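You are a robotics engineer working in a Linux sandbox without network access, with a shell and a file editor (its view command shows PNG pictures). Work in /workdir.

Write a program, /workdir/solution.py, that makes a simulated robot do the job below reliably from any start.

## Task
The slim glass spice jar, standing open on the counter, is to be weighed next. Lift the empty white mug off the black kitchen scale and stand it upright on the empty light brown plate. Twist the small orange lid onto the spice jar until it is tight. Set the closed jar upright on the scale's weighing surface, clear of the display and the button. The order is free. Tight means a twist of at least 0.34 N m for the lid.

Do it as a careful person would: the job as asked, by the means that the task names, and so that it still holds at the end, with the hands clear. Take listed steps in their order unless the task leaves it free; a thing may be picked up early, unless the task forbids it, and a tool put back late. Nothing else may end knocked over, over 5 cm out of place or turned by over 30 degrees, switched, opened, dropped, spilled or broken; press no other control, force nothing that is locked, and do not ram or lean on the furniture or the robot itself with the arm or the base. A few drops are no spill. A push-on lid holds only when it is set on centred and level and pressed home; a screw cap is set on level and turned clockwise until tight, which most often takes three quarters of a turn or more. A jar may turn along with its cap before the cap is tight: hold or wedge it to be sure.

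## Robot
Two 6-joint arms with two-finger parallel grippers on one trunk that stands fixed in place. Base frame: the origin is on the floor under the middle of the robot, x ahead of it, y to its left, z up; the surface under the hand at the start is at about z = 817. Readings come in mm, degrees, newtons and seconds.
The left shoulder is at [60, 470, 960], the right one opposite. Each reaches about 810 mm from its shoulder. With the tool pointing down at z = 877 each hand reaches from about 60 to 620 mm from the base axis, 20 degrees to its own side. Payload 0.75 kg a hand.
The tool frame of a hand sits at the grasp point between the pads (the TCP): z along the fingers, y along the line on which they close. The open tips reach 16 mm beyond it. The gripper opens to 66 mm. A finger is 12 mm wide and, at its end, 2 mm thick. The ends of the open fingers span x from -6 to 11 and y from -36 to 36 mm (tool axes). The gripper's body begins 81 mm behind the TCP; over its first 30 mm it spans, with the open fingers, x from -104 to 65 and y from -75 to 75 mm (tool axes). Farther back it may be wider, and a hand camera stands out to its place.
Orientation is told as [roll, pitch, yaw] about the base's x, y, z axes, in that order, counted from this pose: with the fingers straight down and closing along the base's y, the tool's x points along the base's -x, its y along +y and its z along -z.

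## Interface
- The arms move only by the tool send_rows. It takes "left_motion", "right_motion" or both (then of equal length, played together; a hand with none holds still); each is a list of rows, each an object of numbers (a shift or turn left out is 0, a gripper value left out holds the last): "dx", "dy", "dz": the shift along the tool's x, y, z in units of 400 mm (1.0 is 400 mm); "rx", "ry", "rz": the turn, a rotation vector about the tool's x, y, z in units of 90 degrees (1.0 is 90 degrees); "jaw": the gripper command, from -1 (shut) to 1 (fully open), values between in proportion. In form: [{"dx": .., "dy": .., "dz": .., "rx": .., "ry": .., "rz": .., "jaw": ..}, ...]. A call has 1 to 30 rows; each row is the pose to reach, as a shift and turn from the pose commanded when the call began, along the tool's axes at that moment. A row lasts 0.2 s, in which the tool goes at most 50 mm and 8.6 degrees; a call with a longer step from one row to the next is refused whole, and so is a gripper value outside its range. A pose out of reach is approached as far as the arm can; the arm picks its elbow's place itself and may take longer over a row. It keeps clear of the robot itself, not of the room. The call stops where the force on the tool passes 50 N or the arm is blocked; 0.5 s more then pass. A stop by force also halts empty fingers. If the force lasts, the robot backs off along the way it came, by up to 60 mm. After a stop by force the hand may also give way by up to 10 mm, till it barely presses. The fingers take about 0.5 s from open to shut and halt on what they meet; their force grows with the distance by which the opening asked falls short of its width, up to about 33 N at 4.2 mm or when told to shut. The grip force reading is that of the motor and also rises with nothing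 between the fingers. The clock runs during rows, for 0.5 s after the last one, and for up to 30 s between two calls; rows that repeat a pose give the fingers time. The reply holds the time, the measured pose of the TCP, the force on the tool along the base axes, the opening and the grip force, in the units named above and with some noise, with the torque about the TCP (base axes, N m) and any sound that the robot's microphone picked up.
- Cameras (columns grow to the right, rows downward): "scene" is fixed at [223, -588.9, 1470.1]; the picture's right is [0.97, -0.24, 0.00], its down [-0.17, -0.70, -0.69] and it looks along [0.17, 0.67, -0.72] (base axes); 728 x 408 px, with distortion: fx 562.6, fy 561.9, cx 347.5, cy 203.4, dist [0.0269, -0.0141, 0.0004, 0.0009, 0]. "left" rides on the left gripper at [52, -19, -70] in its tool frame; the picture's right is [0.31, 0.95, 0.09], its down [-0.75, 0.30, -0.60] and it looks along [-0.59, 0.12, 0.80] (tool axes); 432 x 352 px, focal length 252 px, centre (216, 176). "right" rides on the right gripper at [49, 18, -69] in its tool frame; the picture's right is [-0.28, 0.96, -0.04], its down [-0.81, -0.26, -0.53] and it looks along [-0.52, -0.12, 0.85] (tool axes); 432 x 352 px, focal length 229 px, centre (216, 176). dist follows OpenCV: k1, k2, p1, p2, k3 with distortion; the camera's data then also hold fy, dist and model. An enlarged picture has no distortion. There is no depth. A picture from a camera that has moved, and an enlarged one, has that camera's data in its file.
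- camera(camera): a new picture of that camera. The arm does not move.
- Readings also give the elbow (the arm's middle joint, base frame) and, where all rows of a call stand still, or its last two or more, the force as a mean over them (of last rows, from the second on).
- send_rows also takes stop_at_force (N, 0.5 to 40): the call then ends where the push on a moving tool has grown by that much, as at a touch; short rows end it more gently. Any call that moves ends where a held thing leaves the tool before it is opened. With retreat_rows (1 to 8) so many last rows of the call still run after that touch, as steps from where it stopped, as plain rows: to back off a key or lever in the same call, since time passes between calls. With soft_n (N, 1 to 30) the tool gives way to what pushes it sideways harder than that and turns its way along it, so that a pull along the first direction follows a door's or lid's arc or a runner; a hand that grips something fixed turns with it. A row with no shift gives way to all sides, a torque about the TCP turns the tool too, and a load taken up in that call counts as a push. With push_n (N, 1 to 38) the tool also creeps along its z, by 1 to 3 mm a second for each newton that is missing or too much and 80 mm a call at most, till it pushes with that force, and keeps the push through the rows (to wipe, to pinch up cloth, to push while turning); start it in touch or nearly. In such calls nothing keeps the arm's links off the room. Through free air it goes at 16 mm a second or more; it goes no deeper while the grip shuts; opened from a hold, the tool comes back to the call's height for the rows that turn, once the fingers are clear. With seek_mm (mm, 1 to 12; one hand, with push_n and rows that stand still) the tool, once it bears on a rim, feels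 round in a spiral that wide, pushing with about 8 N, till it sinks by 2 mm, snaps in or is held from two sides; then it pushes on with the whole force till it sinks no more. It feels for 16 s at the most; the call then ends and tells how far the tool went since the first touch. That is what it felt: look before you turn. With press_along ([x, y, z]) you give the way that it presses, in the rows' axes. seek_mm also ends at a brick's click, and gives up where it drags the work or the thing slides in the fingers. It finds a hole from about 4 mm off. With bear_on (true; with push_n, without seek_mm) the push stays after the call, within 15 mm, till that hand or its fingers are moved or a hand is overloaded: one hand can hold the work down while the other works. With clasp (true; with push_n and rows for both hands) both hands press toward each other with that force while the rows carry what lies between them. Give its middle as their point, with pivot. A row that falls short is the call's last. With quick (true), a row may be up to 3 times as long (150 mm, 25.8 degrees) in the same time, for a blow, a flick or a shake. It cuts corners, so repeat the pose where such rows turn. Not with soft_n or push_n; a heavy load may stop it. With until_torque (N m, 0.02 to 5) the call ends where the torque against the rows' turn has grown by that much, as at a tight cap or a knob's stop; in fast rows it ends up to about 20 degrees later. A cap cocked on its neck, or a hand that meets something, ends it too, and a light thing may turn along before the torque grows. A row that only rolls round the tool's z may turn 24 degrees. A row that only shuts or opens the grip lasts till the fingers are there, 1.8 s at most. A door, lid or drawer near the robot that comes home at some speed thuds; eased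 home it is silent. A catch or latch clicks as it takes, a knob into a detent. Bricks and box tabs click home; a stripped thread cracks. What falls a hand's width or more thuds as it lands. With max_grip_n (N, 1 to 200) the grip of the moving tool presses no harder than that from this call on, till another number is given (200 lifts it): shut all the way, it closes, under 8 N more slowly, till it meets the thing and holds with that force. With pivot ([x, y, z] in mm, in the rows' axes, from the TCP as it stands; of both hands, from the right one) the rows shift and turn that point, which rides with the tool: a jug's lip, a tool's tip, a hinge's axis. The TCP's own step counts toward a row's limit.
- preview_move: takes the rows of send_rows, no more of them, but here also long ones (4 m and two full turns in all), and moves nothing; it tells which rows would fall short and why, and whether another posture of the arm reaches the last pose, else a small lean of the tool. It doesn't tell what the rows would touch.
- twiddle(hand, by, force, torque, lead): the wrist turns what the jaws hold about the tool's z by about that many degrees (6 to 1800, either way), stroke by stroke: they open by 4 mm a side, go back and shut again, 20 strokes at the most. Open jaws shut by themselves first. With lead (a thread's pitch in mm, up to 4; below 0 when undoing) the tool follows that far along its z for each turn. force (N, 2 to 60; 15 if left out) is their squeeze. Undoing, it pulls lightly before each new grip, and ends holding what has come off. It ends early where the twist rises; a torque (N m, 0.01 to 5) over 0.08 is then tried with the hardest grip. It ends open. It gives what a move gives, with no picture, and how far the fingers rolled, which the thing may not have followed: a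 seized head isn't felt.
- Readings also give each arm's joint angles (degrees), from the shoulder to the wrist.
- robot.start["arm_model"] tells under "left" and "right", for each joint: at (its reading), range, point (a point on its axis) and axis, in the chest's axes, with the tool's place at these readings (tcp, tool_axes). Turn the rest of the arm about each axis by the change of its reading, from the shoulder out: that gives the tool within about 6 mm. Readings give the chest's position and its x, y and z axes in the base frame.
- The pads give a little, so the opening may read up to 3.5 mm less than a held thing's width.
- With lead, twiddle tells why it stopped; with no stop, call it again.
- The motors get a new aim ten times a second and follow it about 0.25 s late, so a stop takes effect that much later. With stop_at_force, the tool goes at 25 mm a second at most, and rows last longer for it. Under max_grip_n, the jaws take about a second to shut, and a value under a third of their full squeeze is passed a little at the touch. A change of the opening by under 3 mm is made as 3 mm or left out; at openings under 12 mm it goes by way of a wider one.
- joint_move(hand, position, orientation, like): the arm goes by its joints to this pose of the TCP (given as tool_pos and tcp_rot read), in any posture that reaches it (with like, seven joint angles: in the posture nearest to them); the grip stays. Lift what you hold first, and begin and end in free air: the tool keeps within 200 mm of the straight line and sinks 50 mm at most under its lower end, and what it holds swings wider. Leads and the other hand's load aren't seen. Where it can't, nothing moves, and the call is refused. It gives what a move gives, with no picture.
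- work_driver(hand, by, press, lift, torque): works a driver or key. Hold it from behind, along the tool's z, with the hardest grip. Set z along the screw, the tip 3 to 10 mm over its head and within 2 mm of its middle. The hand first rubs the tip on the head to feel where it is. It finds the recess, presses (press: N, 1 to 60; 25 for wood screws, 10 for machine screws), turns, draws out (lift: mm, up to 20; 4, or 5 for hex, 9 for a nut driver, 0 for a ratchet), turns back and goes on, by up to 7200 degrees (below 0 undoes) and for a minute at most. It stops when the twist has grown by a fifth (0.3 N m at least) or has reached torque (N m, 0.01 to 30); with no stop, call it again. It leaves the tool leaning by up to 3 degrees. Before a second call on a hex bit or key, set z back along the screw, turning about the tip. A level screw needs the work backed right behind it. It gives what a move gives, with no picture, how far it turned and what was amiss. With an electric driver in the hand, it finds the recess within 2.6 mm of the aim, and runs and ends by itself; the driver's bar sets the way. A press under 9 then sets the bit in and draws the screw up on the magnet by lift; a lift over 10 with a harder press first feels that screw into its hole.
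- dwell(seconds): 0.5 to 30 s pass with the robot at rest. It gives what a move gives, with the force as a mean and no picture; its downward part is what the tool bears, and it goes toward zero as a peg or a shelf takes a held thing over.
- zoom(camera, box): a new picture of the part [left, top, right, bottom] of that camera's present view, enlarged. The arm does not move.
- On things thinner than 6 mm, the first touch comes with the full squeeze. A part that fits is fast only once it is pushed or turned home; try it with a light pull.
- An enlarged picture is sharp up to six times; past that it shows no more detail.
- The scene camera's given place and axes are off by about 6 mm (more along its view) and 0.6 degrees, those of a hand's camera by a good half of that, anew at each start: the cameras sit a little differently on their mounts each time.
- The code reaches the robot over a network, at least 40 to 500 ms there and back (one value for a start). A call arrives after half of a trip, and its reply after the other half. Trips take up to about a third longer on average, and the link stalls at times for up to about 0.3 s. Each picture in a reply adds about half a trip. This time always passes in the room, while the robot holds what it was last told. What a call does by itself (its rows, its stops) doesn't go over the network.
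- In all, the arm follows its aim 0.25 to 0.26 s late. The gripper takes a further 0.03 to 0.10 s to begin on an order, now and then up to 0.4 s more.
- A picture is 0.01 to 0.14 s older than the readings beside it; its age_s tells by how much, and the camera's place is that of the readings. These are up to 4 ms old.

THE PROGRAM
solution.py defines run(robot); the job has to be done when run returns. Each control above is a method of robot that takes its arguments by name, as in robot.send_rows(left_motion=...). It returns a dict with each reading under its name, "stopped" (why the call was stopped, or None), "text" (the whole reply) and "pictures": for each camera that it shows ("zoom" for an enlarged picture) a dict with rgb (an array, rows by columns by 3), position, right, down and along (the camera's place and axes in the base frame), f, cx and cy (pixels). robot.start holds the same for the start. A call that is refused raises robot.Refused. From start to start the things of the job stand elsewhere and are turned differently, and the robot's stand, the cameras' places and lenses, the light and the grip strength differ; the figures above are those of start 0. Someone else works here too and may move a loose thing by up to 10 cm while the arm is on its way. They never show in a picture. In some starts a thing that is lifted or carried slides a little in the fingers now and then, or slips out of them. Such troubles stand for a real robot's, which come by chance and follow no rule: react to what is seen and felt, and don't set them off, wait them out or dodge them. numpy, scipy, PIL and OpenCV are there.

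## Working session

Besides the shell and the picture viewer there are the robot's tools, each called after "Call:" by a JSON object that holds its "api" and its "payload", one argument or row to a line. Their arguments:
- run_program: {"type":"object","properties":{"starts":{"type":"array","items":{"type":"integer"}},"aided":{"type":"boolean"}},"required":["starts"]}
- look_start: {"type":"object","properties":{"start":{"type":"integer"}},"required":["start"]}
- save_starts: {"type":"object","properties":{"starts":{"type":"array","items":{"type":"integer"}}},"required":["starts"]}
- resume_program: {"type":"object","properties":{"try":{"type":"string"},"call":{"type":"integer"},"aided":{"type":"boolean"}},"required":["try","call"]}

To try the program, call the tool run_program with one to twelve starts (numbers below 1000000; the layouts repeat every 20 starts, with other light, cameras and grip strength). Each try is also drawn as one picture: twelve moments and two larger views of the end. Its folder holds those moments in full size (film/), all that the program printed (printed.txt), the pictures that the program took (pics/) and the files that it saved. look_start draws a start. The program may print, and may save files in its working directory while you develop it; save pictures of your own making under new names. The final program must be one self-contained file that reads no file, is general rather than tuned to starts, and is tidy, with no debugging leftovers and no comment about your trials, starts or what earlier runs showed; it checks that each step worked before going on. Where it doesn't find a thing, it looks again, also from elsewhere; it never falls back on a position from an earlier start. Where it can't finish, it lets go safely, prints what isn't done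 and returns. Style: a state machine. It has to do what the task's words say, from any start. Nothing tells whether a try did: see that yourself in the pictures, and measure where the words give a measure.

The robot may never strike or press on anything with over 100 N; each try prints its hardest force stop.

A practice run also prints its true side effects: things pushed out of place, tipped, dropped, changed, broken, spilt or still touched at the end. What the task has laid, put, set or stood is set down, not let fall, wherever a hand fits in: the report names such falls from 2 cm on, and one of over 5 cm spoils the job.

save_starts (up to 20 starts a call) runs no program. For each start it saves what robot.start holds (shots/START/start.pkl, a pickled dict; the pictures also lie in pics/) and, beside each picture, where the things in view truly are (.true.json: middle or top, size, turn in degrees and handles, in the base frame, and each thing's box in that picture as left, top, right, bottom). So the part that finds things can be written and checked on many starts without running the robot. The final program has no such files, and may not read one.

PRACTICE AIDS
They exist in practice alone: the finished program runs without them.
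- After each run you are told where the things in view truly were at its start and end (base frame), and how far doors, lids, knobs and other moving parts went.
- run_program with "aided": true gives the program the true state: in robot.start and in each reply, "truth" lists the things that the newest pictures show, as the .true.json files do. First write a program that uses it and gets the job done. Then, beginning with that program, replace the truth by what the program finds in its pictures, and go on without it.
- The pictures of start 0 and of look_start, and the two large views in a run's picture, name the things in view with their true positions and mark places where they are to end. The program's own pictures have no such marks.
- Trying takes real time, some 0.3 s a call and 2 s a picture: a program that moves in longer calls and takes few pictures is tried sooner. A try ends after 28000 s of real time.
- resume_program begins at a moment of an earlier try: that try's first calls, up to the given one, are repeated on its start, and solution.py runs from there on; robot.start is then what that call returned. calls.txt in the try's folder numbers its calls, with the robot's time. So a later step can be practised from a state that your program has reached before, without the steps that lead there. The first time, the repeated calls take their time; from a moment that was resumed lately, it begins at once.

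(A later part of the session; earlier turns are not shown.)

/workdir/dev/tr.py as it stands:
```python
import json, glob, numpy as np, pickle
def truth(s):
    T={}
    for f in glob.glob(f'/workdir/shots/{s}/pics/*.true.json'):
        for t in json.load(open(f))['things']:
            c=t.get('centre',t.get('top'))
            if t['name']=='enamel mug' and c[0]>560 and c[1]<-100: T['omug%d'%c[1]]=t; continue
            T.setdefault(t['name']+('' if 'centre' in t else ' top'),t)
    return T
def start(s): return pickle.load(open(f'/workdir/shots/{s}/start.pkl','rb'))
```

```bash
cd /workdir && cat dev/p4_job.py
```

```text
def filled(xs, ys, zs):
    """Points that fill a box."""
    return box_corners(*(np.linspace(a, b, int(abs(b - a) / 12) + 2) for a, b in (xs, ys, zs)))


HAND = np.vstack([filled((-22, 22), (-75, 75), (-72, -95)), filled((-40, 30), (-30, 30), (-85, -220)),
                  filled((-113, -64), (-22, 22), (-92, -133)), filled((43, 57), (-26, 26), (-67, -90)),
                  filled((57, 65), (-26, 26), (-78, -82))]
                 + [filled((-1 - 0.37 * d, 9 + 0.27 * d), (side * 29, side * (30 + min(0.57 * d, 26))), (TIP - d, TIP - d))
                    for d in range(0, 80, 10) for side in (1, -1)])
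BULK = {"mug": (MUG_RADIUS + 30, MUG_HEIGHT), "jar": (JAR_RADIUS, JAR_HEIGHT), "lid": (LID_RADIUS, LID_HEIGHT),
        "plate": (94.0, 24.0)}
LOOKOUTS = {"right": ((450, -200, 130), (370, -100, 60), (380, -220, 15)),
            "left": ((320, 30, -70), (380, 280, -10), (380, 120, -50))}
REST = {"left": (260, 330, -30), "right": (260, -340, 30)}
TRAVEL_HEIGHT, CARRY_HEIGHT = 150.0, 36.0
JAR_DIP, JAR_GRIP_HEIGHT, JAR_DEPTH = 19.0, 52.0, 8.0
PAD_MIDDLE = 2.5
LID_ON_THREAD = 89.0
STROKE = 60.0
TIGHT, TIGHTEN_TO = 0.34, 0.48
MOST_SETBACKS = 3
MUG_TASK, LID_TASK, JAR_TASK = "stand the mug on the plate", "twist the lid on tight", "set the jar on the scale"


class Hold:
    """A thing in a hand: the opening on it, and its foot and axes in the tool's axes."""

    def __init__(self, name, width, foot, axes):
        self.name, self.width, self.foot, self.axes = name, width, foot, axes

    def pose_for(self, foot, axes):
        """The hand's pose, near the given axes, that has the thing upright with its foot at a place."""
        axes = turn(swing(axes @ self.axes[:, 2], UP)) @ axes
        return foot - axes @ self.foot, axes


class Job:
    """The job as a state machine: each state is a method that returns the next one."""

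    def __init__(self, robot):
        self.link = Link(robot)
        self.left, self.right = Arm(self.link, "left"), Arm(self.link, "right")
        self.world = World(self.link, {"left": self.left, "right": self.right})
        self.holds = {}
        self.tight = False

    def run(self):
        state, setbacks = self.survey, 0
        while state:
            try:
                state = state()
            except Trouble as trouble:
                print(f"{state.__name__}: {trouble}")
                setbacks += 1
                state = self.recover if setbacks < MOST_SETBACKS else self.give_up if setbacks == MOST_SETBACKS else None
        print("Not done: " + "; ".join(self.undone()) if self.undone() else "The job is done.")

    # Moving and looking

    def height(self, place, over_counter):
        return np.r_[place[:2], self.world.counter + over_counter]

    def travel(self, arm, place, axes):
        """Goes to a pose, over the top of the things unless it is close by."""
        here, now = arm.pose()
        if np.linalg.norm((place - here)[:2]) > 25 or np.linalg.norm(turn_vector(now.T @ axes)) > 15:
            top = self.world.counter + TRAVEL_HEIGHT
            if here[2] < top - 10:
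                arm.move(arm.nearest(self.height(here, TRAVEL_HEIGHT), now), now)
            if place[2] < top - 10:
                arm.move(arm.nearest(self.height(place, TRAVEL_HEIGHT), axes), axes, step=40)
        arm.move(arm.nearest(place, axes), axes)

    def hover(self, arm, x, y, heading):
        self.travel(arm, self.height((x, y), 220), attitude(heading))

    def rest(self, arm):
        self.hover(arm, *REST[arm.side])

    def clearance(self, place, axes, ignore):
        """The least distance between the hand at a pose and the known things but one."""
        world, points = self.world, place + HAND @ axes.T
        gaps = [(world.off_scale(points), points[:, 2] - world.counter - SCALE_TOP)]
        for name, (radius, height) in BULK.items():
            if name in world.spots and name != ignore and name not in world.away:
                local = points - world.foot(name)
                gaps.append((np.linalg.norm(local[:, :2], axis=1) - radius, local[:, 2] - height))
        return min(np.hypot(np.maximum(out, 0), np.maximum(up, 0)).min() for out, up in gaps)

    def find(self, name):
        """Searches for a thing with the scene camera, then with the cameras of the free hands."""
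        world = self.world
        if name in world.spots and name in world.look_closely(world.foot(name) + 40 * UP, 150, [name]):
            return
        world.spots.pop(name, None)
        if name in world.look("scene", [name]):
            return
        free = [arm for arm in (self.right, self.left) if arm not in self.holds]
        for arm in free:
            self.rest(arm)
        for arm in free:
            for lookout in LOOKOUTS[arm.side]:
                self.hover(arm, *lookout)
                if name in world.look(arm.side, [name]):
                    break
            self.rest(arm)
            if name in world.spots:
                return
        raise Trouble(f"the {name} is nowhere to be seen")

    def approach(self, arm, name, stations):
        """Goes through the poses that `stations` gives for a thing, and starts over if it is seen to have moved."""
        world = self.world
        for _ in range(5):
            foot = world.foot(name)
            for count, (place, axes) in enumerate(stations(foot)):
                if count:
                    arm.move(arm.nearest(place, axes), axes, 3.0)
                else:
                    self.travel(arm, place, axes)
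                if name not in world.look(arm.side, [name]) and name not in world.look_closely(foot + 40 * UP, 150, [name]):
                    raise Trouble(f"the {name} is not where it was")
                if np.linalg.norm(world.foot(name) - foot) > 8:
                    break
            else:
                return world.foot(name) - foot
        raise Trouble(f"the {name} does not stay in one place")

    def lower(self, arm, place, axes, leeway=8.0, step=3.0):
        """Sinks in small steps till the hand is borne, about at a given pose; tells whether it is."""
        arm.move(place + leeway * UP, axes, 2.0, step=12)
        stalls = 0
        for _ in range(int(2 * leeway / step) + 8):
            here = arm.pose()[0]
            if here[2] < place[2] - 8:
                break
            arm.move(np.r_[(here if stalls else place)[:2], here[2] - step], axes)
            stalls = stalls + 1 if here[2] - arm.pose()[0][2] < 0.3 * step else 0
            trace('lower', arm, place)
            if stalls == 2:
                return True
        return False

    # Holding

    def grip(self, arm, name, width):
        """Shuts the fingers on a part of a thing of a given width."""
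        arm.jaws(0)
        if not max(width - 4.5, 1.5) < arm.width < width + 4.0:
            raise Trouble(f"the fingers missed the {name}")
        place, axes = arm.pose()
        self.holds[arm] = Hold(name, arm.width, (self.world.foot(name) - place) @ axes, axes.T)

    def check_hold(self, arm):
        hold = self.holds[arm]
        if arm.width < max(hold.width - 8.0, 1.2):
            raise Trouble(f"the {hold.name} has left the fingers")

    def lift(self, arm, height):
        self.world.away.add(self.holds[arm].name)
        place, axes = arm.pose()
        arm.move(arm.nearest(place + height * UP, axes), axes, 3.0, step=8)
        self.check_hold(arm)

    def see_held(self, arm):
        """Looks how the thing sits in the hand."""
        hold, view = self.holds[arm], self.world.picture(arm.side)
        place, axes, _ = view.carrier
        seen = self.world.sight_held(view, hold.name, place + axes @ hold.foot, axes @ hold.axes)
        if seen:
            hold.foot, hold.axes = (seen.foot - place) @ axes, axes.T @ seen.axes

    def set_down(self, arm, foot):
        """Stands the held thing on a place that is close below it, and lets go."""
        place, axes = self.holds[arm].pose_for(foot, arm.pose()[1])
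        borne = self.lower(arm, place, axes)
        self.check_hold(arm)
        if not borne:
            raise Trouble(f"nothing bears the {self.holds[arm].name}")
        self.let_go(arm)

    def let_go(self, arm):
        """Opens the fingers and draws them back along their length."""
        hold = self.holds.pop(arm, None)
        place, axes = arm.pose()
        if hold and (hold.name != "lid" or self.world.jar_state == "open"):
            self.world.expect(hold.name, place + axes @ hold.foot)
        arm.relax()
        arm.jaws(min(arm.width + 22, JAW_OPEN))
        if place[2] < self.world.counter + TRAVEL_HEIGHT:
            arm.move(arm.nearest(place - 55 * axes[:, 2] + 3 * UP, axes), axes, step=12)
        arm.jaws(JAW_OPEN)

    # Grips and goals

    def mug_grip(self, foot):
        """The pose that pinches the mug's wall, with the fingers as steep as the reach allows."""
        arm, plate = self.left, self.world.foot("plate")
        heading = heading_of(foot - arm.shoulder)
        for dip in range(80, 35, -5):
            axes = attitude(heading, dip)
            offset = 40.5 * level(heading - 90) + (MUG_HEIGHT - 14) * UP - axes @ [PAD_MIDDLE, 0, 4]
            if all(arm.reaches(self.height(end, 55) + offset, axes) for end in (foot, plate)):
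                return foot + offset, axes
        raise Trouble("the mug or the plate is out of reach")

    def top_grip(self, name, point):
        """The right hand's pose that takes a round thing from above, turned to keep clear of the others."""
        poses = []
        for dip in (90, 82, 74, 66, 58, 50):
            for heading in range(-120, 220, 10):
                axes = attitude(heading, dip)
                place = point - axes @ [PAD_MIDDLE, 0, 11]
                if self.right.reaches(place + 20 * UP, axes):
                    room = min(self.clearance(place, axes, name), 16)
                    poses.append((room + dip / 2 - abs(wrap(heading - 160)) / 50, place, axes))
        if not poses:
            raise Trouble(f"the {name} is out of reach")
        return max(poses, key=lambda pose: pose[0])[1:]

    def jar_grip(self, foot):
        """The left hand's pose that holds the jar from the side with room to spare, or None."""
        poses = []
        for heading in range(-70, 16, 5):
            axes = attitude(heading, JAR_DIP)
            place = foot + JAR_GRIP_HEIGHT * UP - axes @ [PAD_MIDDLE, 0, JAR_DEPTH]
            room = min(self.clearance(place - back * axes[:, 2], axes, "jar") for back in (0, 20, 45))
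            if room > 6 and self.left.reaches(place + 30 * UP, axes) and self.left.reaches(place, axes):
                poses.append((min(room, 14) - abs(heading + 35) / 5, place, axes))
        if poses and self.right.reaches(foot + TRAVEL_HEIGHT * UP, attitude(90)):
            return max(poses, key=lambda pose: pose[0])[1:]
        return None

    def pan(self):
        """The middle of the weighing surface, which lies off the scale's middle, away from the display."""
        return self.world.foot("scale") + 18 * level(self.world.spots["scale"].yaw) + SCALE_TOP * UP

    def undone(self):
        """The parts of the job that are not known to be done."""
        world, known = self.world, set(self.world.spots) - self.world.away
        done = {
            MUG_TASK: {"mug", "plate"} <= known and np.linalg.norm((world.foot("mug") - world.foot("plate"))[:2]) < 20,
            LID_TASK: self.tight,
            JAR_TASK: {"jar", "scale"} <= known and np.linalg.norm((world.foot("jar") - self.pan())[:2]) < 30,
        }
        return [task for task in done if not done[task]]

    # States

    def survey(self):
        world = self.world
        world.look("scene", SHAPES)
        for y in (-170, 20, 230):
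            world.look_closely(self.height((440, y), 40), 140, set(SHAPES) - set(world.spots))
        for arm, other in ((self.right, self.left), (self.left, self.right)):
            self.rest(other)
            for lookout in LOOKOUTS[arm.side]:
                self.hover(arm, *lookout)
                world.look(arm.side, set(SHAPES) - set(world.spots))
        return self.choose

    def choose(self):
        world = self.world
        for name in SHAPES:
            if name not in world.spots:
                self.find(name)
        undone = self.undone()
        if not undone:
            return None
        if MUG_TASK in undone:
            return self.take_mug
        if not self.jar_grip(world.foot("jar")):
            return self.shift_jar
        return self.take_lid if world.jar_state == "open" else self.hold_jar

    def inspect(self):
        """With the hands clear, looks where everything stands."""
        world = self.world
        self.rest(self.right)
        self.rest(self.left)
        seen = set(world.look("scene"))
        for name in SHAPES:
            if name not in seen and name not in world.away:
                self.find(name)
        return self.choose

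    def take_mug(self):
        arm = self.left

        def stations(foot):
            place, axes = self.mug_grip(foot)
            return [(place - 85 * axes[:, 2] - 30 * level(heading_of(axes[:, 2])) + 30 * axes[:, 1], axes),
                    (place - 50 * axes[:, 2], axes)]

        self.approach(arm, "mug", stations)
        place, axes = self.mug_grip(self.world.foot("mug"))
        arm.move(place - 45 * axes[:, 2], axes, 3.0, width=30)
        arm.move(place, axes, 2.0, step=12)
        self.grip(arm, "mug", 4.0)
        self.lift(arm, CARRY_HEIGHT - self.world.spots["mug"].lift)
        return self.place_mug

    def place_mug(self):
        arm, world = self.left, self.world
        for _ in range(3):
            plate = world.foot("plate")
            arm.move(*self.holds[arm].pose_for(plate + CARRY_HEIGHT * UP, arm.pose()[1]), step=20)
            self.check_hold(arm)
            world.look_closely(plate, 200, ["plate"])
            if np.linalg.norm(world.foot("plate") - plate) < 8:
                break
        self.set_down(arm, world.foot("plate") + PLATE_FLOOR * UP)
        self.travel(arm, world.foot("plate") + 200 * UP - 40 * level(-30), attitude(-30))
        world.look(arm.side, ["mug", "plate"])
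        return self.inspect

    def shift_jar(self):
        """Stands the jar where both hands can work on it."""
        arm, world = self.right, self.world

        def stations(foot):
            place, axes = self.top_grip("jar", foot + 68 * UP)
            return [(place + 130 * UP, axes), (place + 65 * UP + 25 * axes[:, 0], axes)]

        self.approach(arm, "jar", stations)
        foot = world.foot("jar")
        others = [(world.foot(name), BULK[name][0]) for name in ("mug", "plate", "lid") if name not in world.away]
        goals = [self.pan() * [1, 1, 0] + world.counter * UP + turn(world.spots["scale"].yaw * UP) @ [x, y, 0]
                 for x in range(-110, 30, 15) for y in range(-220, -130, 15)]
        goals = [goal for goal in goals if all(np.linalg.norm(goal - other) > radius + 55 for other, radius in others)
                 and all(self.jar_grip(goal + 8 * level(way)) for way in (0, 120, 240))]
        if not goals:
            raise Trouble("there is no room to work on the jar")
        goal = min(goals, key=lambda place: np.linalg.norm(place - foot))
        place, axes = self.top_grip("jar", foot + 68 * UP)
        arm.move(arm.nearest(place + 60 * UP, axes), axes, 3.0)
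        arm.move(place, axes, 1.5, step=10)
        self.grip(arm, "jar", 2 * JAR_RADIUS)
        self.lift(arm, CARRY_HEIGHT - world.spots["jar"].lift)
        arm.move(*self.holds[arm].pose_for(goal + CARRY_HEIGHT * UP, axes), step=15)
        self.set_down(arm, goal)
        return self.inspect

    def take_lid(self):
        arm, world = self.right, self.world

        def stations(foot):
            place, axes = self.top_grip("lid", foot + 10 * UP)
            return [(place + 125 * UP, axes), (place - 25 * axes[:, 2], axes)]

        self.approach(arm, "lid", stations)
        axes = arm.pose()[1]
        axes = turn(swing(axes[:, 1], unit(axes[:, 1] * [1, 1, 0]))) @ axes
        arm.move(world.foot("lid") + 10 * UP - axes @ [PAD_MIDDLE, 0, 11], axes, 1.2, step=8, width=56)
        self.grip(arm, "lid", 2 * LID_RADIUS)
        self.lift(arm, 15)
        self.see_held(arm)
        return self.hold_jar

    def hold_jar(self):
        arm, world = self.left, self.world

        def stations(foot):
            if not self.jar_grip(foot):
                raise Trouble("the jar cannot be held where it stands")
            place, axes = self.jar_grip(foot)
            heading = heading_of(axes[:, 2])
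            return [(foot - 130 * level(heading) + 150 * UP, attitude(heading, 60)),
                    (place - 100 * axes[:, 2], attitude(heading, JAR_DIP + 10)), (place - 45 * axes[:, 2], axes)]

        self.approach(arm, "jar", stations)
        axes = attitude(heading_of(arm.pose()[1][:, 2]), JAR_DIP)
        arm.move(world.foot("jar") + JAR_GRIP_HEIGHT * UP - axes @ [PAD_MIDDLE, 0, JAR_DEPTH], axes, 1.2, step=10)
        self.grip(arm, "jar", 2 * JAR_RADIUS)
        world.expect("jar", world.foot("jar"), 2.0)
        world.look(arm.side)
        return self.place_jar if self.tight else self.seat_lid if world.jar_state == "open" else self.tighten

    def stroke_heading(self):
        """The right hand's heading at the start of a stroke, at which it keeps clear of the left hand."""
        facing = heading_of(self.left.pose()[1][:, 2]) + 180 + STROKE / 2
        return min(facing, heading_of(self.world.foot("jar") - self.right.shoulder) + 155)

    def seat_lid(self):
        arm, world, hold = self.right, self.world, self.holds[self.right]
        place, axes = hold.pose_for(world.foot("jar") + 125 * UP, attitude(self.stroke_heading()))
        self.travel(arm, place - 24 * axes[:, 0], axes)
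        self.check_hold(arm)
        self.see_held(arm)
        world.look(arm.side)
        for miss in [0 * UP] + [2.0 * level(way) for way in range(0, 360, 60)]:
            place, axes = hold.pose_for(world.foot("jar") + LID_ON_THREAD * UP + miss, axes)
            arm.move(place + 17 * UP, axes, 0.8)
            trace('hover', self)
            self.lower(arm, place, axes, 16)
            trace('seated', self)
            self.check_hold(arm)
            if arm.pose()[0][2] < place[2] + 4:
                world.jar_state = "closed"
                return self.tighten
            arm.relax()
            arm.move(place + 20 * UP, axes, 3.0)
            self.see_held(arm)
        raise Trouble("the lid does not go down on the neck")

    def twist(self, degrees):
        """Turns the lid clockwise, and gives the torque against that."""
        arm = self.right
        place, axes = arm.aim
        middle = place + axes @ self.holds[arm].foot
        spin = turn(-degrees * UP)
        arm.send([(middle + spin @ (place - middle), spin @ axes)] * 2)
        self.check_hold(arm)
        self.check_hold(self.left)
        return arm.reading("torque")[2]

    def regrip_lid(self, sunk):
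        """Takes the lid anew at the start of a stroke."""
        arm, axes = self.right, attitude(self.stroke_heading())
        grip = np.array([PAD_MIDDLE, 0, 21.0])
        place = self.world.foot("jar") + (LID_ON_THREAD - sunk) * UP - axes @ grip
        if self.holds.pop(arm, None):
            arm.relax()
            arm.jaws(52)
        else:
            self.travel(arm, place + 35 * UP, axes)
        arm.move(place, axes, 1.3, step=10, width=52)
        self.grip(arm, "lid", 2 * LID_RADIUS)
        self.holds[arm].foot = grip

    def tighten(self):
        arm, torques = self.right, []
        for stroke in range(14):
            if stroke or arm not in self.holds or arm.pose()[1][2, 2] > -0.997:
                self.regrip_lid(min(0.5 + 0.6 * stroke, 3.0))
            turned = 0.0
            while turned < STROKE:
                free = min(np.median(torques), 0.12) if torques else 0.1
                step = 1.5 if torques and torques[-1] - free > 0.15 else 4.0
                torques.append(self.twist(step))
                turned += step
                if torques[-1] - free > TIGHTEN_TO:
                    trace('tight', self, torques)
                    self.tight = True
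                    self.left.relax()
                    self.let_go(arm)
                    self.rest(arm)
                    return self.place_jar
            trace('stroke', self, torques[-8:])
        raise Trouble("the lid does not get tight")

    def place_jar(self):
        arm, world = self.left, self.world
        world.look_closely(world.foot("scale"), 220, ["scale"])
        self.lift(arm, SCALE_TOP + 12 - world.spots["jar"].lift)
        arm.move(*self.holds[arm].pose_for(self.pan() + 12 * UP, arm.pose()[1]), step=20)
        self.check_hold(arm)
        self.see_held(arm)
        self.set_down(arm, self.pan())
        trace('end', self)
        return self.inspect

    def recover(self):
        self.free_hands()
        return self.inspect

    def give_up(self):
        self.free_hands()
        self.rest(self.right)
        self.rest(self.left)

    def free_hands(self):
        """Puts what is still carried back where it stood, and lets go of everything."""
        world = self.world
        for arm in (self.right, self.left):
            hold = self.holds.get(arm)
            carried = hold and hold.name in world.away and (hold.name != "lid" or world.jar_state == "open")
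            if carried and arm.width > max(hold.width - 8.0, 1.2):
                here, axes = arm.pose()
                place, axes = hold.pose_for(world.foot(hold.name), hold.axes.T)
                top = max(here[2], place[2]) + 20
                arm.move(np.r_[here[:2], top])
                arm.move(arm.nearest(np.r_[place[:2], top], axes), axes, step=20)
                self.lower(arm, place, axes)
            self.let_go(arm)


def run(robot):
    Job(robot).run()
```

```bash
cd /workdir && cat dev/tracer.py dev/logwrap.py; ls runs | tail -12; ls runs/015_start23 | head -20; ls runs/015_start23/film; cat runs/015_start23/printed.txt | head -20; wc runs/015_start23/show.txt
```

```text
def _truth(fresh=True):
    if fresh: LOG.r.camera and LOG.note(LOG.r.camera(camera='scene'))
    o = {}
    for n, k in (('plate','plate'),('scale','kitchen scale'),('mug','enamel mug'),('jar','spice jar'),('lid','lid')):
        if k in LOG.truth:
            t = LOG.truth[k]; o[n] = (np.r_[t['centre'][:2], t['foot_top_z'][0]]-(16*level(t['yaw']) if n == 'mug' else 0), t['tilt'], t['yaw'])
    return o
_low = []
def trace(tag, *a):
    if tag == 'lower':
        _low.append('%.1f/%.0f' % (a[0].pose()[0][2]-a[1][2], a[0].reading('ft_force')[2])); return
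    j = a[0]; o = [tag, 'w %.1f %.1f' % (j.left.width, j.right.width), 'Rz %.1f' % (j.right.pose()[0][2]-j.world.counter)]
    if len(a) > 1: o.append(' '.join('%.0f' % (100*t) for t in a[1][-14:]))
    if LOG.truth:
        LOG.camera(camera='left'); T = _truth(False)
        o += ['lid-jar', T['lid'][0]-T['jar'][0], 'tilt', T['lid'][1], T['jar'][1], 'rel %d' % ((T['jar'][2]-T['lid'][2]) % 360), 'jyaw %d' % T['jar'][2]]
    say(*o)
def _wrap(cls, name, after):
    f = getattr(cls, name)
    def g(self, *a, **k):
        r = f(self, *a, **k); after(self, r, *a, **k); return r
    g.__name__ = name; setattr(cls, name, g)
def _pic(view, S, tag):
    im = (view.rgb[:, :, ::-1]*255*(.7+.3*view.free[..., None])).astype(np.uint8).copy()
    for s in S:
        for p, h, w in zip(s.pixels, s.hits, s.weights):
            if w > 0: cv2.circle(im, tuple(p.round().astype(int).tolist()), 1, (0, 255, 0) if h > .5 else (255, 0, 255), -1)
    cv2.imwrite('v%03d%s.jpg' % (len(LOG.log)-1, tag), im)
def _picture(w, r, *a, **k): w._view = r
def _look(w, r, camera, wanted=(), box=None):
    _pic(w._view, r.values(), camera[0])
    say('  look', camera, *['%s%.0f' % (n, 100*s.merit) for n, s in r.items()], *['NO-'+n for n in wanted if n not in r])
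def _held(w, r, view, name, foot, axes, *a, **k):
    b = r or max(w.last, key=lambda s: s.merit); _pic(view, [b], 'h')
    say('  held', name, bool(r), 'q%.2f sh%.2f' % (b.quality, b.shown), b.foot-foot, 'lean', swing(UP, b.axes[:, 2])[:2])
def _lower(j, r, *a, **k): say('  lower', r, *_low); _low.clear()
def _jaws(a, r, width, *x, **k):
    if width == 0: say('  grip', a.side, a.width, a.reading('grasp_force'))
_wrap(World, 'picture', _picture); _wrap(World, 'look', _look); _wrap(World, 'sight_held', _held); _wrap(Job, 'lower', _lower); _wrap(Arm, 'jaws', _jaws)
def _state(name):
    def after(j, r):
        T = _truth(False) if LOG.truth else {}
        say('==', name, 't%.0f' % j.link.reading['t'], *[n[0]+str(j.world.foot(n)-T[n][0]) for n in ('mug', 'jar', 'lid') if n in T and n in j.world.spots and n not in j.world.away])
    return after
for _n in ('survey', 'take_mug', 'place_mug', 'take_lid', 'hold_jar', 'seat_lid', 'tighten', 'place_jar', 'shift_jar', 'recover'): _wrap(Job, _n, _state(_n))


import pickle as _pk, traceback as _tb
class _Log:
    def __init__(s, r):
        s.r = r; s.start = r.start; s.Refused = r.Refused; s.log = [('start', {}, r.start)]; s.truth = {}; s.note(r.start)
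    def note(s, rep):
        for t in rep.get('truth') or []:
            c = t.get('centre', t.get('top'))
            if t['name'] == 'enamel mug' and c[0] > 565 and c[1] < -125: continue
            s.truth[t['name'] + ('' if 'centre' in t else ' top')] = t
    def __getattr__(s, name):
        def f(**kw):
            rep = getattr(s.r, name)(**kw); s.log.append((name, kw, rep)); s.note(rep); return rep
        return f
def say(*a):
    np.set_printoptions(precision=1, suppress=True, linewidth=250)
    with open('show.txt', 'a') as f: print(len(LOG.log) - 1, *a, file=f)
_run = run
def run(robot):
    global LOG
    LOG = _Log(robot)
    try: _run(LOG)
    except Exception: print(_tb.format_exc()[-900:])
    _pk.dump(LOG.log, open('log.pkl', 'wb'))
013_start32
013_start34
013_start35
014_start20
014_start23
014_start35
015_start23
015_start26
015_start29
015_start32
015_start34
015_start35
calls.txt
film
film.png
log.pkl
pics
printed.txt
show.txt
solution.py
v001s.jpg
v002s.jpg
v003s.jpg
v004s.jpg
v007r.jpg
v009r.jpg
v011r.jpg
v014l.jpg
v016l.jpg
v018l.jpg
v020l.jpg
v022l.jpg
00_0s.png
01_22s.png
02_48s.png
03_71s.png
04_89s.png
05_115s.png
06_135s.png
07_164s.png
08_195s.png
09_236s.png
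10_269s.png
11_311s.png
inspect: the plate is nowhere to be seen
inspect: the plate is nowhere to be seen
inspect: the plate is nowhere to be seen
Not done: stand the mug on the plate; twist the lid on tight; set the jar on the scale
  71  464 2696 runs/015_start23/show.txt
```

```bash
cd /workdir && cat dev/dv.py dev/mont.py; grep -v "^ *look" runs/015_start23/show.txt | head -90 | cut -c1-220
```

```text
import sys, pickle, glob
sys.path.insert(0,'/workdir/dev')
exec(open('/workdir/dev/p1_motion.py').read()+open('/workdir/dev/p2_vision.py').read()+open('/workdir/dev/p3_world.py').read())
from mont import mont
from tr import truth, start
np.set_printoptions(precision=1, suppress=True, linewidth=200)
STARTS=(20,21,22,23,24,25,26,28,29,32,34,35)
def log(s,run='013'): return pickle.load(open(f'/workdir/runs/{run}_start{s}/log.pkl','rb'))
def feet(T):
    o={}
    for n,k in (('plate','plate'),('scale','kitchen scale'),('mug','enamel mug'),('jar','spice jar'),('lid','lid')):
        if k in T:
            t=T[k]; o[n]=(np.r_[t['centre'][:2],t['foot_top_z'][0]]-(16*level(t['yaw']) if n=='mug' else 0), t['yaw']+90*(n=='scale'))
    return o
def alltruth(s):
    T=truth(s%20); T.update(truth(s%20+20)); return T
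def note(T,r):
    for t in r.get('truth') or []:
        if 'centre' in t and not(t['name']=='enamel mug' and t['centre'][0]>565 and t['centre'][1]<-125): T[t['name']]=t
def draw(v,S,k=1):
    im=cv2.resize((v.rgb[:,:,::-1]*255*(.6+.4*v.free[...,None])).astype(np.uint8),None,fx=k,fy=k,interpolation=cv2.INTER_CUBIC)
    for s in S:
        for p,h,w in zip(s.pixels,s.hits,s.weights):
            if w>0: cv2.circle(im,tuple(((p+.5)*k-.5).round().astype(int).tolist()),1,(0,255,0) if h>.5 else (255,0,255),-1)
    return im

class Replay:
    def __init__(s,L): s.L=L; s.reading=L[0][2]; s.next=None
    def call(s,name,**kw): return s.next
    def shots(s):
        s.next=s.L[0][2]; yield 0,'scene',None
        for i,(n,kw,r) in enumerate(s.L):
            if 'left_tool_pos' in r: s.reading=r
            if n in('camera','zoom'): s.next=r; yield i,kw['camera'],kw.get('box')
def calviews():
    for s,i,cam,p,pose,free,F in pickle.load(open('/workdir/tmp/cal.pkl','rb')):
        v=View(p); v.eye,v.axes=pose; v.free=free.astype(np.float32); v.tag=f'{s}_{i}{cam[0]}'; v.s,v.i,v.cam=s,i,cam; yield v,F
def crop(v,point,half,px=200,S=()):
    c=v.project(point); h=half*v.zoom_at(point); k=px/2/h
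    A=np.array([[k,0,px/2-k*c[0]],[0,k,px/2-k*c[1]]]); im=cv2.warpAffine((v.rgb[:,:,::-1]*255).astype(np.uint8),A,(px,px),flags=cv2.INTER_CUBIC)
    for s in S:
        for p,hh,w in zip(s.pixels,s.hits,s.weights):
            if w>0: cv2.circle(im,tuple((A@np.r_[p,1]).round().astype(int).tolist()),1,(0,255,0) if hh>.5 else (255,0,255),-1)
    cv2.putText(im,getattr(v,'tag',''),(2,12),0,.4,(0,255,255),1); return im
import sys, cv2, numpy as np
def mont(ims, cols, out, scale=1.0):
    h=max(i.shape[0] for i in ims); w=max(i.shape[1] for i in ims)
    P=[]
    for i in ims:
        a=np.zeros((h,w,3),np.uint8); a[:i.shape[0],:i.shape[1]]=i; P.append(a)
    while len(P)%cols: P.append(np.zeros((h,w,3),np.uint8))
    M=np.vstack([np.hstack(P[k:k+cols]) for k in range(0,len(P),cols)])
    if scale!=1: M=cv2.resize(M,None,fx=scale,fy=scale,interpolation=cv2.INTER_AREA if scale<1 else cv2.INTER_CUBIC)
    cv2.imwrite(out,M)
if __name__=='__main__':
    cols=int(sys.argv[1]); scale=float(sys.argv[2]); g=float(sys.argv[3])
    ims=[]
    for f in sys.argv[4:]:
        im=cv2.imread(f); im=((im/255.)**g*255).astype(np.uint8)
        cv2.putText(im,f.split('/')[-1][:-4],(3,14),0,0.5,(0,255,255),1); ims.append(im)
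    mont(ims,cols,'/workdir/tmp/v.png',scale)
1   look scene mug64 plate85 scale76 lid75 NO-jar
2   look scene mug75 scale70 lid69 jar57
3   look scene mug76 scale77 lid74 jar45
4   look scene plate88
7   look right mug64 scale51 lid83 jar45
9   look right mug71 plate90 scale58
11   look right lid85 jar48
14   look left mug72 scale65 lid77 jar53
16   look left plate80
18   look left mug61 plate80 scale68
18 == survey t43 m[ 1.7 -1.2 -4.1] j[ 1.6 -3.  -4.1] l[ 1.9 -3.5 -4.1]
20   look left mug73 lid67 jar48
22   look left mug69 lid71
25   grip left 3.8 33.0
27 == take_mug t56 j[ 1.3 -2.5 -4.1] l[ 1.4 -3.2 -4.1]
29   look scene NO-plate
33   lower True 8.2/10 8.2/18
40   look left mug64 plate46
40 == place_mug t74 m[-1.1 -0.1  4.3] j[ 1.  -2.3 -4.2] l[ 1.1 -2.9 -4.2]
43   look scene mug68 scale78 lid74
44   look scene scale69 lid71 jar58
45   look scene mug73 NO-plate
46   look scene mug67 scale79 lid74 NO-plate
50   look right scale78 lid73 NO-plate
52   look right mug69 plate48 scale68
55   look left mug70
57   look left mug72
59   look left mug71
62   grip left 2.7 32.8
64 == take_mug t112 j[ 2.9 -2.  -2.6] l[ 2.8 -2.1 -2.6]
70   lower True 4.2/11 3.7/13 3.7/7
77   look left mug65 plate71
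77 == place_mug t129 m[1.3 1.2 6. ] j[ 2.8 -2.  -2.5] l[ 2.7 -2.1 -2.5]
80   look scene scale79 lid75
81   look scene scale78 lid74 NO-mug
85   look right scale75 lid72 NO-mug
87   look right mug69 plate62 scale70
89   look scene scale69 lid71 jar60
90   look scene scale79 lid74 NO-plate
94   look right scale78 lid72 NO-plate
96   look right mug73 scale73 NO-plate
98   look right lid84 NO-plate
101   look left scale69 lid76 jar55 NO-plate
103   look left mug78 NO-plate
105   look left scale73 NO-plate
112 == recover t191 m[ 2.8 -2.5 -3.3] j[ 1.6 -2.6 -3.3] l[ 1.4 -2.9 -3.3]
115   look scene scale79 lid74
116   look scene scale77 lid75 NO-mug
120   look right scale78 lid74 NO-mug
122   look right mug70 scale68
124   look scene scale69 lid71 jar59
125   look scene scale78 lid74 NO-plate
129   look right scale78 lid74 NO-plate
131   look right mug72 scale72 NO-plate
133   look right lid84 jar45 NO-plate
136   look left scale70 lid77 jar55 NO-plate
138   look left mug71 NO-plate
140   look left scale71 NO-plate
147 == recover t250 m[ 2.1 -2.7 -3.3] j[ 1.1 -2.5 -3.3] l[ 0.8 -2.9 -3.3]
150   look scene scale78 lid74
151   look scene scale78 lid74 NO-mug
155   look right scale77 lid75 NO-mug
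157   look right mug71 scale74
159   look scene scale69 lid69 jar59
160   look scene scale78 lid74 NO-plate
164   look right scale77 lid74 NO-plate
166   look right mug69 scale63 NO-plate
168   look right lid84 NO-plate
171   look left scale69 lid75 jar54 NO-plate
173   look left mug74 NO-plate
175   look left scale73 NO-plate
```

View /workdir/runs/015_start23/film.png

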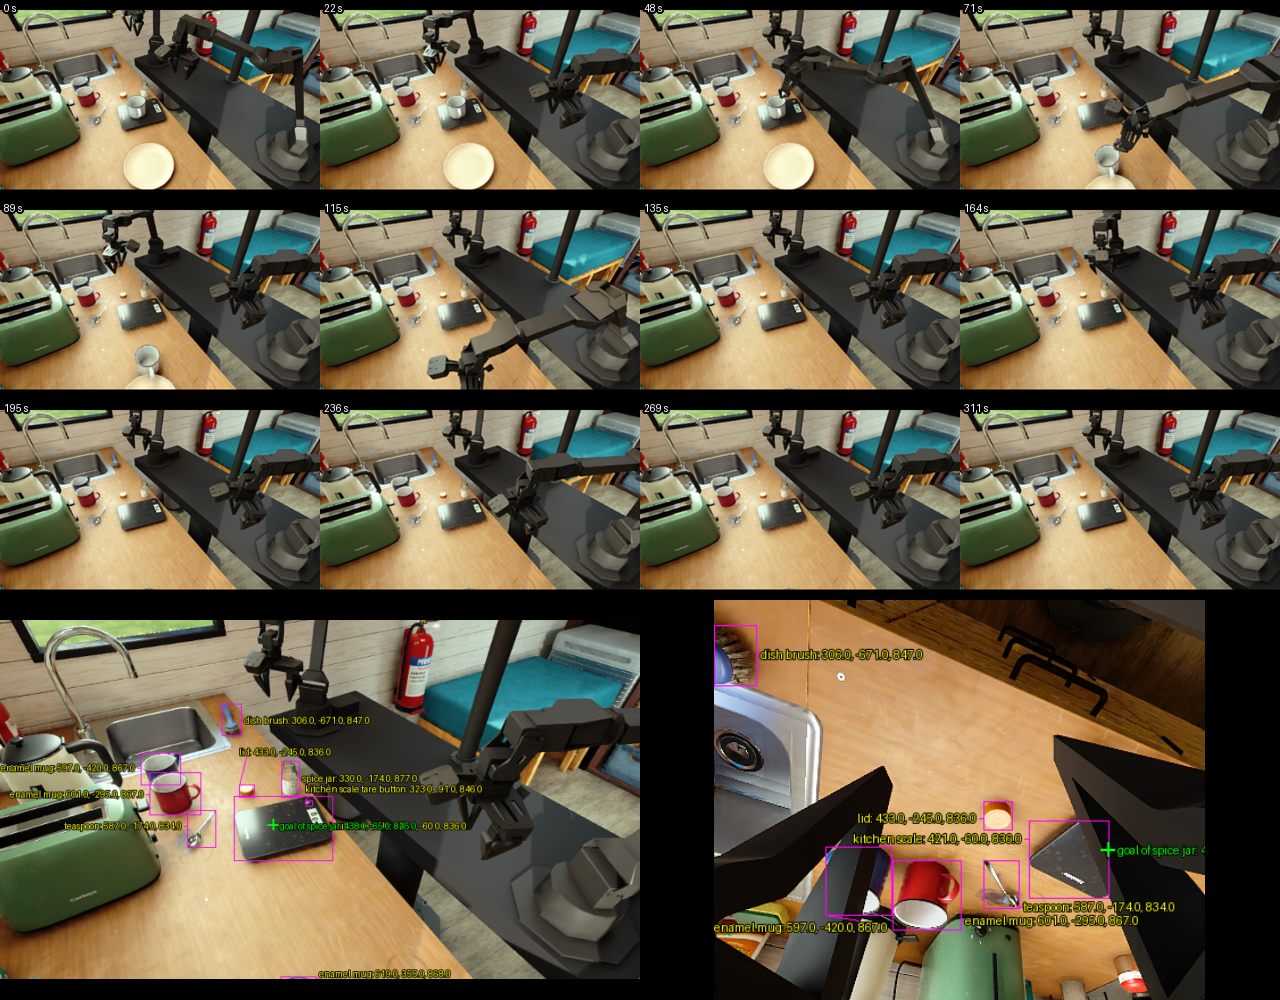

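```bash
cd /workdir && cat > dev/tt.py <<'E'
# truth timeline: python dev/tt.py run start name[,name] from to
import sys,pickle,numpy as np
np.set_printoptions(precision=1, suppress=True, linewidth=200)
run,s,names=sys.argv[1:4]; a,b=int(sys.argv[4]),int(sys.argv[5])
K={'plate':'plate','scale':'kitchen scale','mug':'enamel mug','jar':'spice jar','lid':'lid'}
L=pickle.load(open(f'/workdir/runs/{run}_start{s}/log.pkl','rb'))
for i,(n,kw,r) in enumerate(L):
    if not a<=i<=b: continue
    o=[i,n[:4]]
    if n=='send_rows':
        sd='left' if 'left_motion' in kw else 'right'
        o+=[sd[0],len(kw[sd+'_motion']),np.array(r[sd+'_tool_pos']),'F',np.array(r[sd+'_ft_force']).round(),'T',np.array(r[sd+'_torque'])*100,'w',r[sd+'_grip_width'],r['stopped'] or '', r.get('sound') or '']
    else: o+=[kw.get('camera')]
    for t in r.get('truth') or []:
        if n!='send_rows' and 'centre' in t and t['name'] in [K[x] for x in names.split(',')] and not(t['name']=='enamel mug' and t['centre'][0]>565 and t['centre'][1]<-125):
            o+=['|',t['name'][-5:],np.array(t['centre']),'foot',t['foot_top_z'][0],'tilt',t['tilt'],'yaw',t['yaw']]
    print(*o)
E
python3 dev/tt.py 015 23 mug,plate 19 42; python3 dev/tt.py 015 35 mug,plate 19 45; python3 - <<'E'
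import pickle
L=pickle.load(open('/workdir/runs/015_start23/log.pkl','rb'))
print(L[27][2].keys()); print(L[28][2]['text'][:1500]); print('truth' in L[27][2], L[27][2].get('truth'))
E
```

```text
19 send l 5 [390.1  -7.  988.2] F [ 2. -1.  6.] T [26. 27. -2.] w 65.9  
20 came left | l mug [442. -50. 885.] foot 845.0 tilt 0 yaw 75.0 | plate [533. 205. 839.] foot 827.0 tilt 0 yaw -117.0
21 send l 3 [391.7 -65.  956.7] F [-12.  21.  -5.] T [-38. -18.  -3.] w 65.9  
22 came left | l mug [442. -50. 885.] foot 845.0 tilt 0 yaw 75.0 | plate [533. 205. 839.] foot 827.0 tilt 0 yaw -117.0
23 send l 1 [395.1 -68.7 953.6] F [-13.  20.  -4.] T [-28. -20.  -1.] w 30.0  
24 send l 4 [408.  -84.5 913. ] F [-13.  20.  -0.] T [45. 20.  3.] w 30.0  
25 send l 1 [409.4 -85.6 914.4] F [-13.  23.  -0.] T [6. 0. 3.] w 3.8  
26 send l 3 [408.1 -84.7 923. ] F [  0.  -1. -10.] T [-37. -28.   3.] w 3.8  
27 send l 1 [408.6 -85.8 933.7] F [  8. -13.  -5.] T [ 0. 14.  3.] w 3.8  
28 send l 15 [500.6 180.8 935.2] F [14. -8. -3.] T [ -6. -40.   6.] w 4.1  
29 zoom scene | l mug [531. 207. 877.] foot 819.0 tilt 16 yaw 73.0 | plate [587. 302. 839.] foot 827.0 tilt 0 yaw -129.0
30 send l 2 [502.8 180.6 921.8] F [ 1. -3.  9.] T [ 38.  26. -17.] w 4.5  
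31 send l 1 [502.1 182.  912.5] F [-1. -1.  9.] T [ 12. -35.   3.] w 5.2  
32 send l 1 [502.6 182.3 912.2] F [-1. -0. 10.] T [ 26.  31. -22.] w 5.0  
33 send l 1 [503.7 181.6 912.2] F [ 6. -1. 18.] T [ 28.  24. -13.] w 5.0  
34 send l 1 [503.2 180.8 912. ] F [ 2. -1. -3.] T [ -2. -73.  10.] w 5.0  
35 send l 1 [502.4 180.5 911.7] F [ 5. -3. -2.] T [-12. -13.   9.] w 27.2  
36 send l 5 [486.1 203.7 962.9] F [14. -8. -1.] T [-18. -36.  14.] w 27.2  
37 send l 1 [485.3 205.7 962.3] F [15. -8. -1.] T [-5.  9.  1.] w 65.9  
38 send l 1 [484.4 206.5 973.1] F [ 0. -1. -9.] T [-11. -42.  14.] w 65.9  
39 send l 7 [ 499.5  226.9 1026.8] F [-20.  10.  -8.] T [-21. -30.  -2.] w 65.9  
40 came left | l mug [541. 217. 867.] foot 827.0 tilt 0 yaw 74.0 | plate [600. 321. 843.] foot 823.0 tilt 4 yaw -129.0
41 send r 1 [ 254.6 -335.2 1043.6] F [ 2.  0. -7.] T [ 20. -14.  -7.] w 65.9  
42 send l 9 [ 260.4  334.3 1042.9] F [10. -5.  3.] T [-18. -41.  -5.] w 65.9  
19 send l 5 [422.9  28.7 990.5] F [ 2. -2.  6.] T [33. 15. -3.] w 66.0  
20 came left | l mug [478.  -5. 887.] foot 847.0 tilt 0 yaw 90.0 | plate [527. 235. 841.] foot 829.0 tilt 0 yaw 13.0
21 send l 3 [435.8 -24.7 959.9] F [-16.  21.  -5.] T [-37. -20.  -6.] w 66.0  
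22 came left | l mug [478.  -5. 887.] foot 847.0 tilt 0 yaw 90.0 | plate [527. 235. 841.] foot 829.0 tilt 0 yaw 13.0
23 send l 1 [437.5 -27.9 956.1] F [-5.  7.  1.] T [-12.  -7.  -2.] w 29.9  
24 send l 4 [450.  -42.8 916.6] F [-17.  20.  -2.] T [41. 23. -5.] w 29.9  
25 send l 1 [451.1 -42.4 916. ] F [ 12. -18.   1.] T [-15.   4.  -1.] w 29.9  
26 send l 1 [447.5 -38.2 906.2] F [ 3. -1. -7.] T [-21. -27.  -2.] w 29.9  
27 send l 1 [449.  -40.5 914.5] F [-15.  21.  -3.] T [-34. -19.  -2.] w 29.9  
28 send l 1 [449.8 -41.  917.7] F [-17.  23.   0.] T [-39. -28.  -2.] w 4.4  
29 send l 3 [448.2 -40.1 930.5] F [-1.  3. -9.] T [-32. -28.   0.] w 4.4  
30 send l 1 [449.  -40.7 932.1] F [ 6. -9. -6.] T [16. 23. -3.] w 4.4  
31 send l 1 [450.3 -40.6 934.9] F [  1.  -3. -10.] T [-39. -18.  -1.] w 4.4  
32 send l 13 [493.9 208.3 937. ] F [ 16. -10.  -2.] T [ 18.  45. -11.] w 5.1  
33 zoom scene | l mug [521. 240. 883.] foot 830.0 tilt 11 yaw 88.0 | plate [548. 348. 841.] foot 829.0 tilt 0 yaw 19.0
34 send l 2 [497.5 210.4 924.2] F [ 1. -2. 10.] T [31. 31. -7.] w 5.1  
35 send l 1 [498.7 211.  921.2] F [ 0. -3. 11.] T [27.  1. -7.] w 5.1  
36 send l 1 [498.7 210.6 920.3] F [-12.   5.   4.] T [  5. -65.   7.] w 5.1  
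37 send l 1 [496.7 209.2 918.7] F [-3.  1.  7.] T [ 23. -78.  -8.] w 5.5  
38 send l 1 [494.2 210.6 917.9] F [15. -9.  2.] T [20. 32. -9.] w 5.5  
39 send l 1 [497.3 212.8 919.7] F [-12.   4.   4.] T [ 24.  38. -10.] w 5.3  
40 send l 1 [499.1 212.4 919.7] F [-14.   7.   3.] T [  9. -42.  14.] w 5.3  
41 send l 1 [497.2 209.7 918.3] F [ 2. -1.  8.] T [ 37. -10.   0.] w 5.5  
42 send l 1 [495.6 209.1 917.2] F [-7.  3.  4.] T [  5. -62.   4.] w 5.5  
43 send l 1 [496.4 212.1 917.6] F [12. -8. -0.] T [ 4. -4. -8.] w 5.5  
44 send l 1 [496.7 212.1 916.8] F [ 5. -3.  8.] T [ 19.  30. -11.] w 5.5  
45 send l 1 [497.1 211.7 917. ] F [ 1. -2. 11.] T [50. 20. -5.] w 5.5  
dict_keys(['stopped', 'text', 't', 'left_tool_pos', 'left_tcp_rot', 'left_ft_force', 'left_torque', 'left_grip_width', 'left_grasp_force', 'left_joint angles', 'left_elbow', 'right_tool_pos', 'right_tcp_rot', 'right_ft_force', 'right_torque', 'right_grip_width', 'right_grasp_force', 'right_joint angles', 'right_elbow', "left joints allow a turn about the tool's z of", 'chest position', 'chest axes', 'truth', 'pictures'])
t: 59.6
left_tool_pos: [500.6, 180.8, 935.2]
left_tcp_rot: [1.2, -30.1, -58.1]
left_ft_force: [14.5, -8.3, -2.7]
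left_torque: [-0.06, -0.4, 0.06]
left_grip_width: 4.1
left_grasp_force: 32.7
left_joint angles: [28.2, 20.0, 0.0, 92.3, 20.1, 42.4, -41.5]
left_elbow: [199.9, 395.1, 1222.0]
right_tool_pos: [255.2, -335.0, 1041.0]
right_tcp_rot: [3.2, 0.5, 26.9]
right_ft_force: [8.5, 6.7, 3.2]
right_torque: [0.23, -0.22, -0.04]
right_grip_width: 65.9
right_grasp_force: 0.0
right_joint angles: [32.0, -22.9, 0.0, 116.6, 3.2, 86.6, 4.9]
right_elbow: [8.0, -502.8, 1260.0]
left joints allow a turn about the tool's z of: [130.0, -210.0]
chest position: [-0.1, 0.0, 960.0]
chest axes: [[1.0, 0.0, 0.0], [0.0, 1.0, 0.0], [0.0, 0.0, 1.0]]
True [{'name': 'enamel mug', 'centre': [438.0, -50.0, 905.0], 'size': [118.0, 86.0, 80.0], 'yaw': 79.0, 'tilt': 1, 'foot_top_z': [864.0, 946.0], 'handles': [[448.0, 6.0, 915.0]]}, {'name': 'plate', 'top': [533.0, 205.0, 836.0], 'size': [116.0, 116.0], 'yaw': -117.0}, {'name': 'spice jar', 'centre': [330.0, -174.0, 877.0], 'size': [43.0, 43.0, 100.0], 'yaw': -164.0, 'tilt': 0, 'foot_top_z': [827.0, 927.0]}, {'name': 'kitchen scale', 'centre': [421.0, -60.0, 836.0], 'size': [170.0, 220.0, 18.0], 'yaw': -105.0, 'tilt': 0, 'foot_top_z': [827.0, 845.0]}, {'name': 'kitchen scale tare button', 'centre': [323.0, -91.0, 846.0], 'handles': [[323.0, -91.0, 848.0]], 'moves': 'slides', 'axis': [0.0, 0.0, -1.0], 'now': -0.0, 'shut_open': [0.0, 2.0]}, {'name': 'lid', 'centre': [433.0, -245.0, 836.0], 'size': [39.0, 39.0, 18.0], 'yaw': 125.0, 'tilt': 0, 'foot_top_z': [827.0, 845.0]}, {'name': 'teaspoon', 'centre': [587.0, -174.0, 834.0], 'size': [140.0, 29.0, 14.0], 'yaw': 45.0, 'tilt': 0, 'foot_top_z': [827.0, 841.0], 'handles': [[573.0, -188.0, 834.0]]}, {'name': 'enamel mug', 'centre': [601.0, -295.0, 867.0], 'size': [118.0, 86.0, 80.0], 'yaw': 146.0, 'tilt': 0, 'foot_top_z':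 [827.0, 907.0], 'handles': [[553.0, -263.0, 878.0]]}, {'name': 'toaster cancel button', 'centre': [704.0, -112.0, 865.0], 'handles': [[702.0, -112.0, 865.0]], 'moves': 'slides', 'axis': [1.0, -0.07, 0.0], 'now': -0.0, 'shut_open': [0.0, 2.0]}, {'name': 'toaster browning dial', 'centre': [696.0, -172.0, 865.0], 'handles': [[695.0, -172.0, 865.0]], 'moves': 'turns', 'axis': [1.0, -0.07, 0.0], 'pivot': [702.0, -172.0, 865.0], 'now': 100.0, 'shut_open': [0.0, 250.0]}, {'name': 'plate', 'centre': [533.0, 205.0, 839.0], 'size': [188.0, 188.0, 24.0], 'yaw': -117.0, 'tilt': 0, 'foot_top_z': [827.0, 851.0]}, {'name': 'dish brush', 'centre': [306.0, -671.0, 847.0], 'size': [250.0, 50.0, 39.0], 'yaw': 75.0, 'tilt': 0, 'foot_top_z': [827.0, 866.0], 'handles': [[290.0, -734.0, 840.0]]}, {'name': 'enamel mug', 'centre': [597.0, -420.0, 867.0], 'size': [118.0, 86.0, 80.0], 'yaw': -144.0, 'tilt': 0, 'foot_top_z': [827.0, 907.0], 'handles': [[551.0, -454.0, 878.0]]}, {'name': 'toaster lever', 'centre': [807.0, -150.0, 953.0], 'handles': [[689.0, -141.0, 990.0]], 'moves': 'slides', 'axis': [0.0, 0.0, -1.0], 'now': -0.0, 'shut_open': [0.0, 76.0]}, {'name': 'toaster', 'centre': [838.0, -152.0, 922.0], 'size': [170.0, 270.0, 190.0], 'yaw': -94.0, 'tilt': 0, 'foot_top_z': [827.0, 1017.0]}, {'name': 'kettle switch', 'centre': [794.0, -292.0, 865.0], 'handles': [[792.0, -288.0, 869.0]], 'moves': 'turns', 'axis': [-0.9, -0.44, 0.0], 'pivot': [811.0, -328.0, 865.0], 'now': 0.0, 'shut_open': [0.0, 14.0]}]
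```

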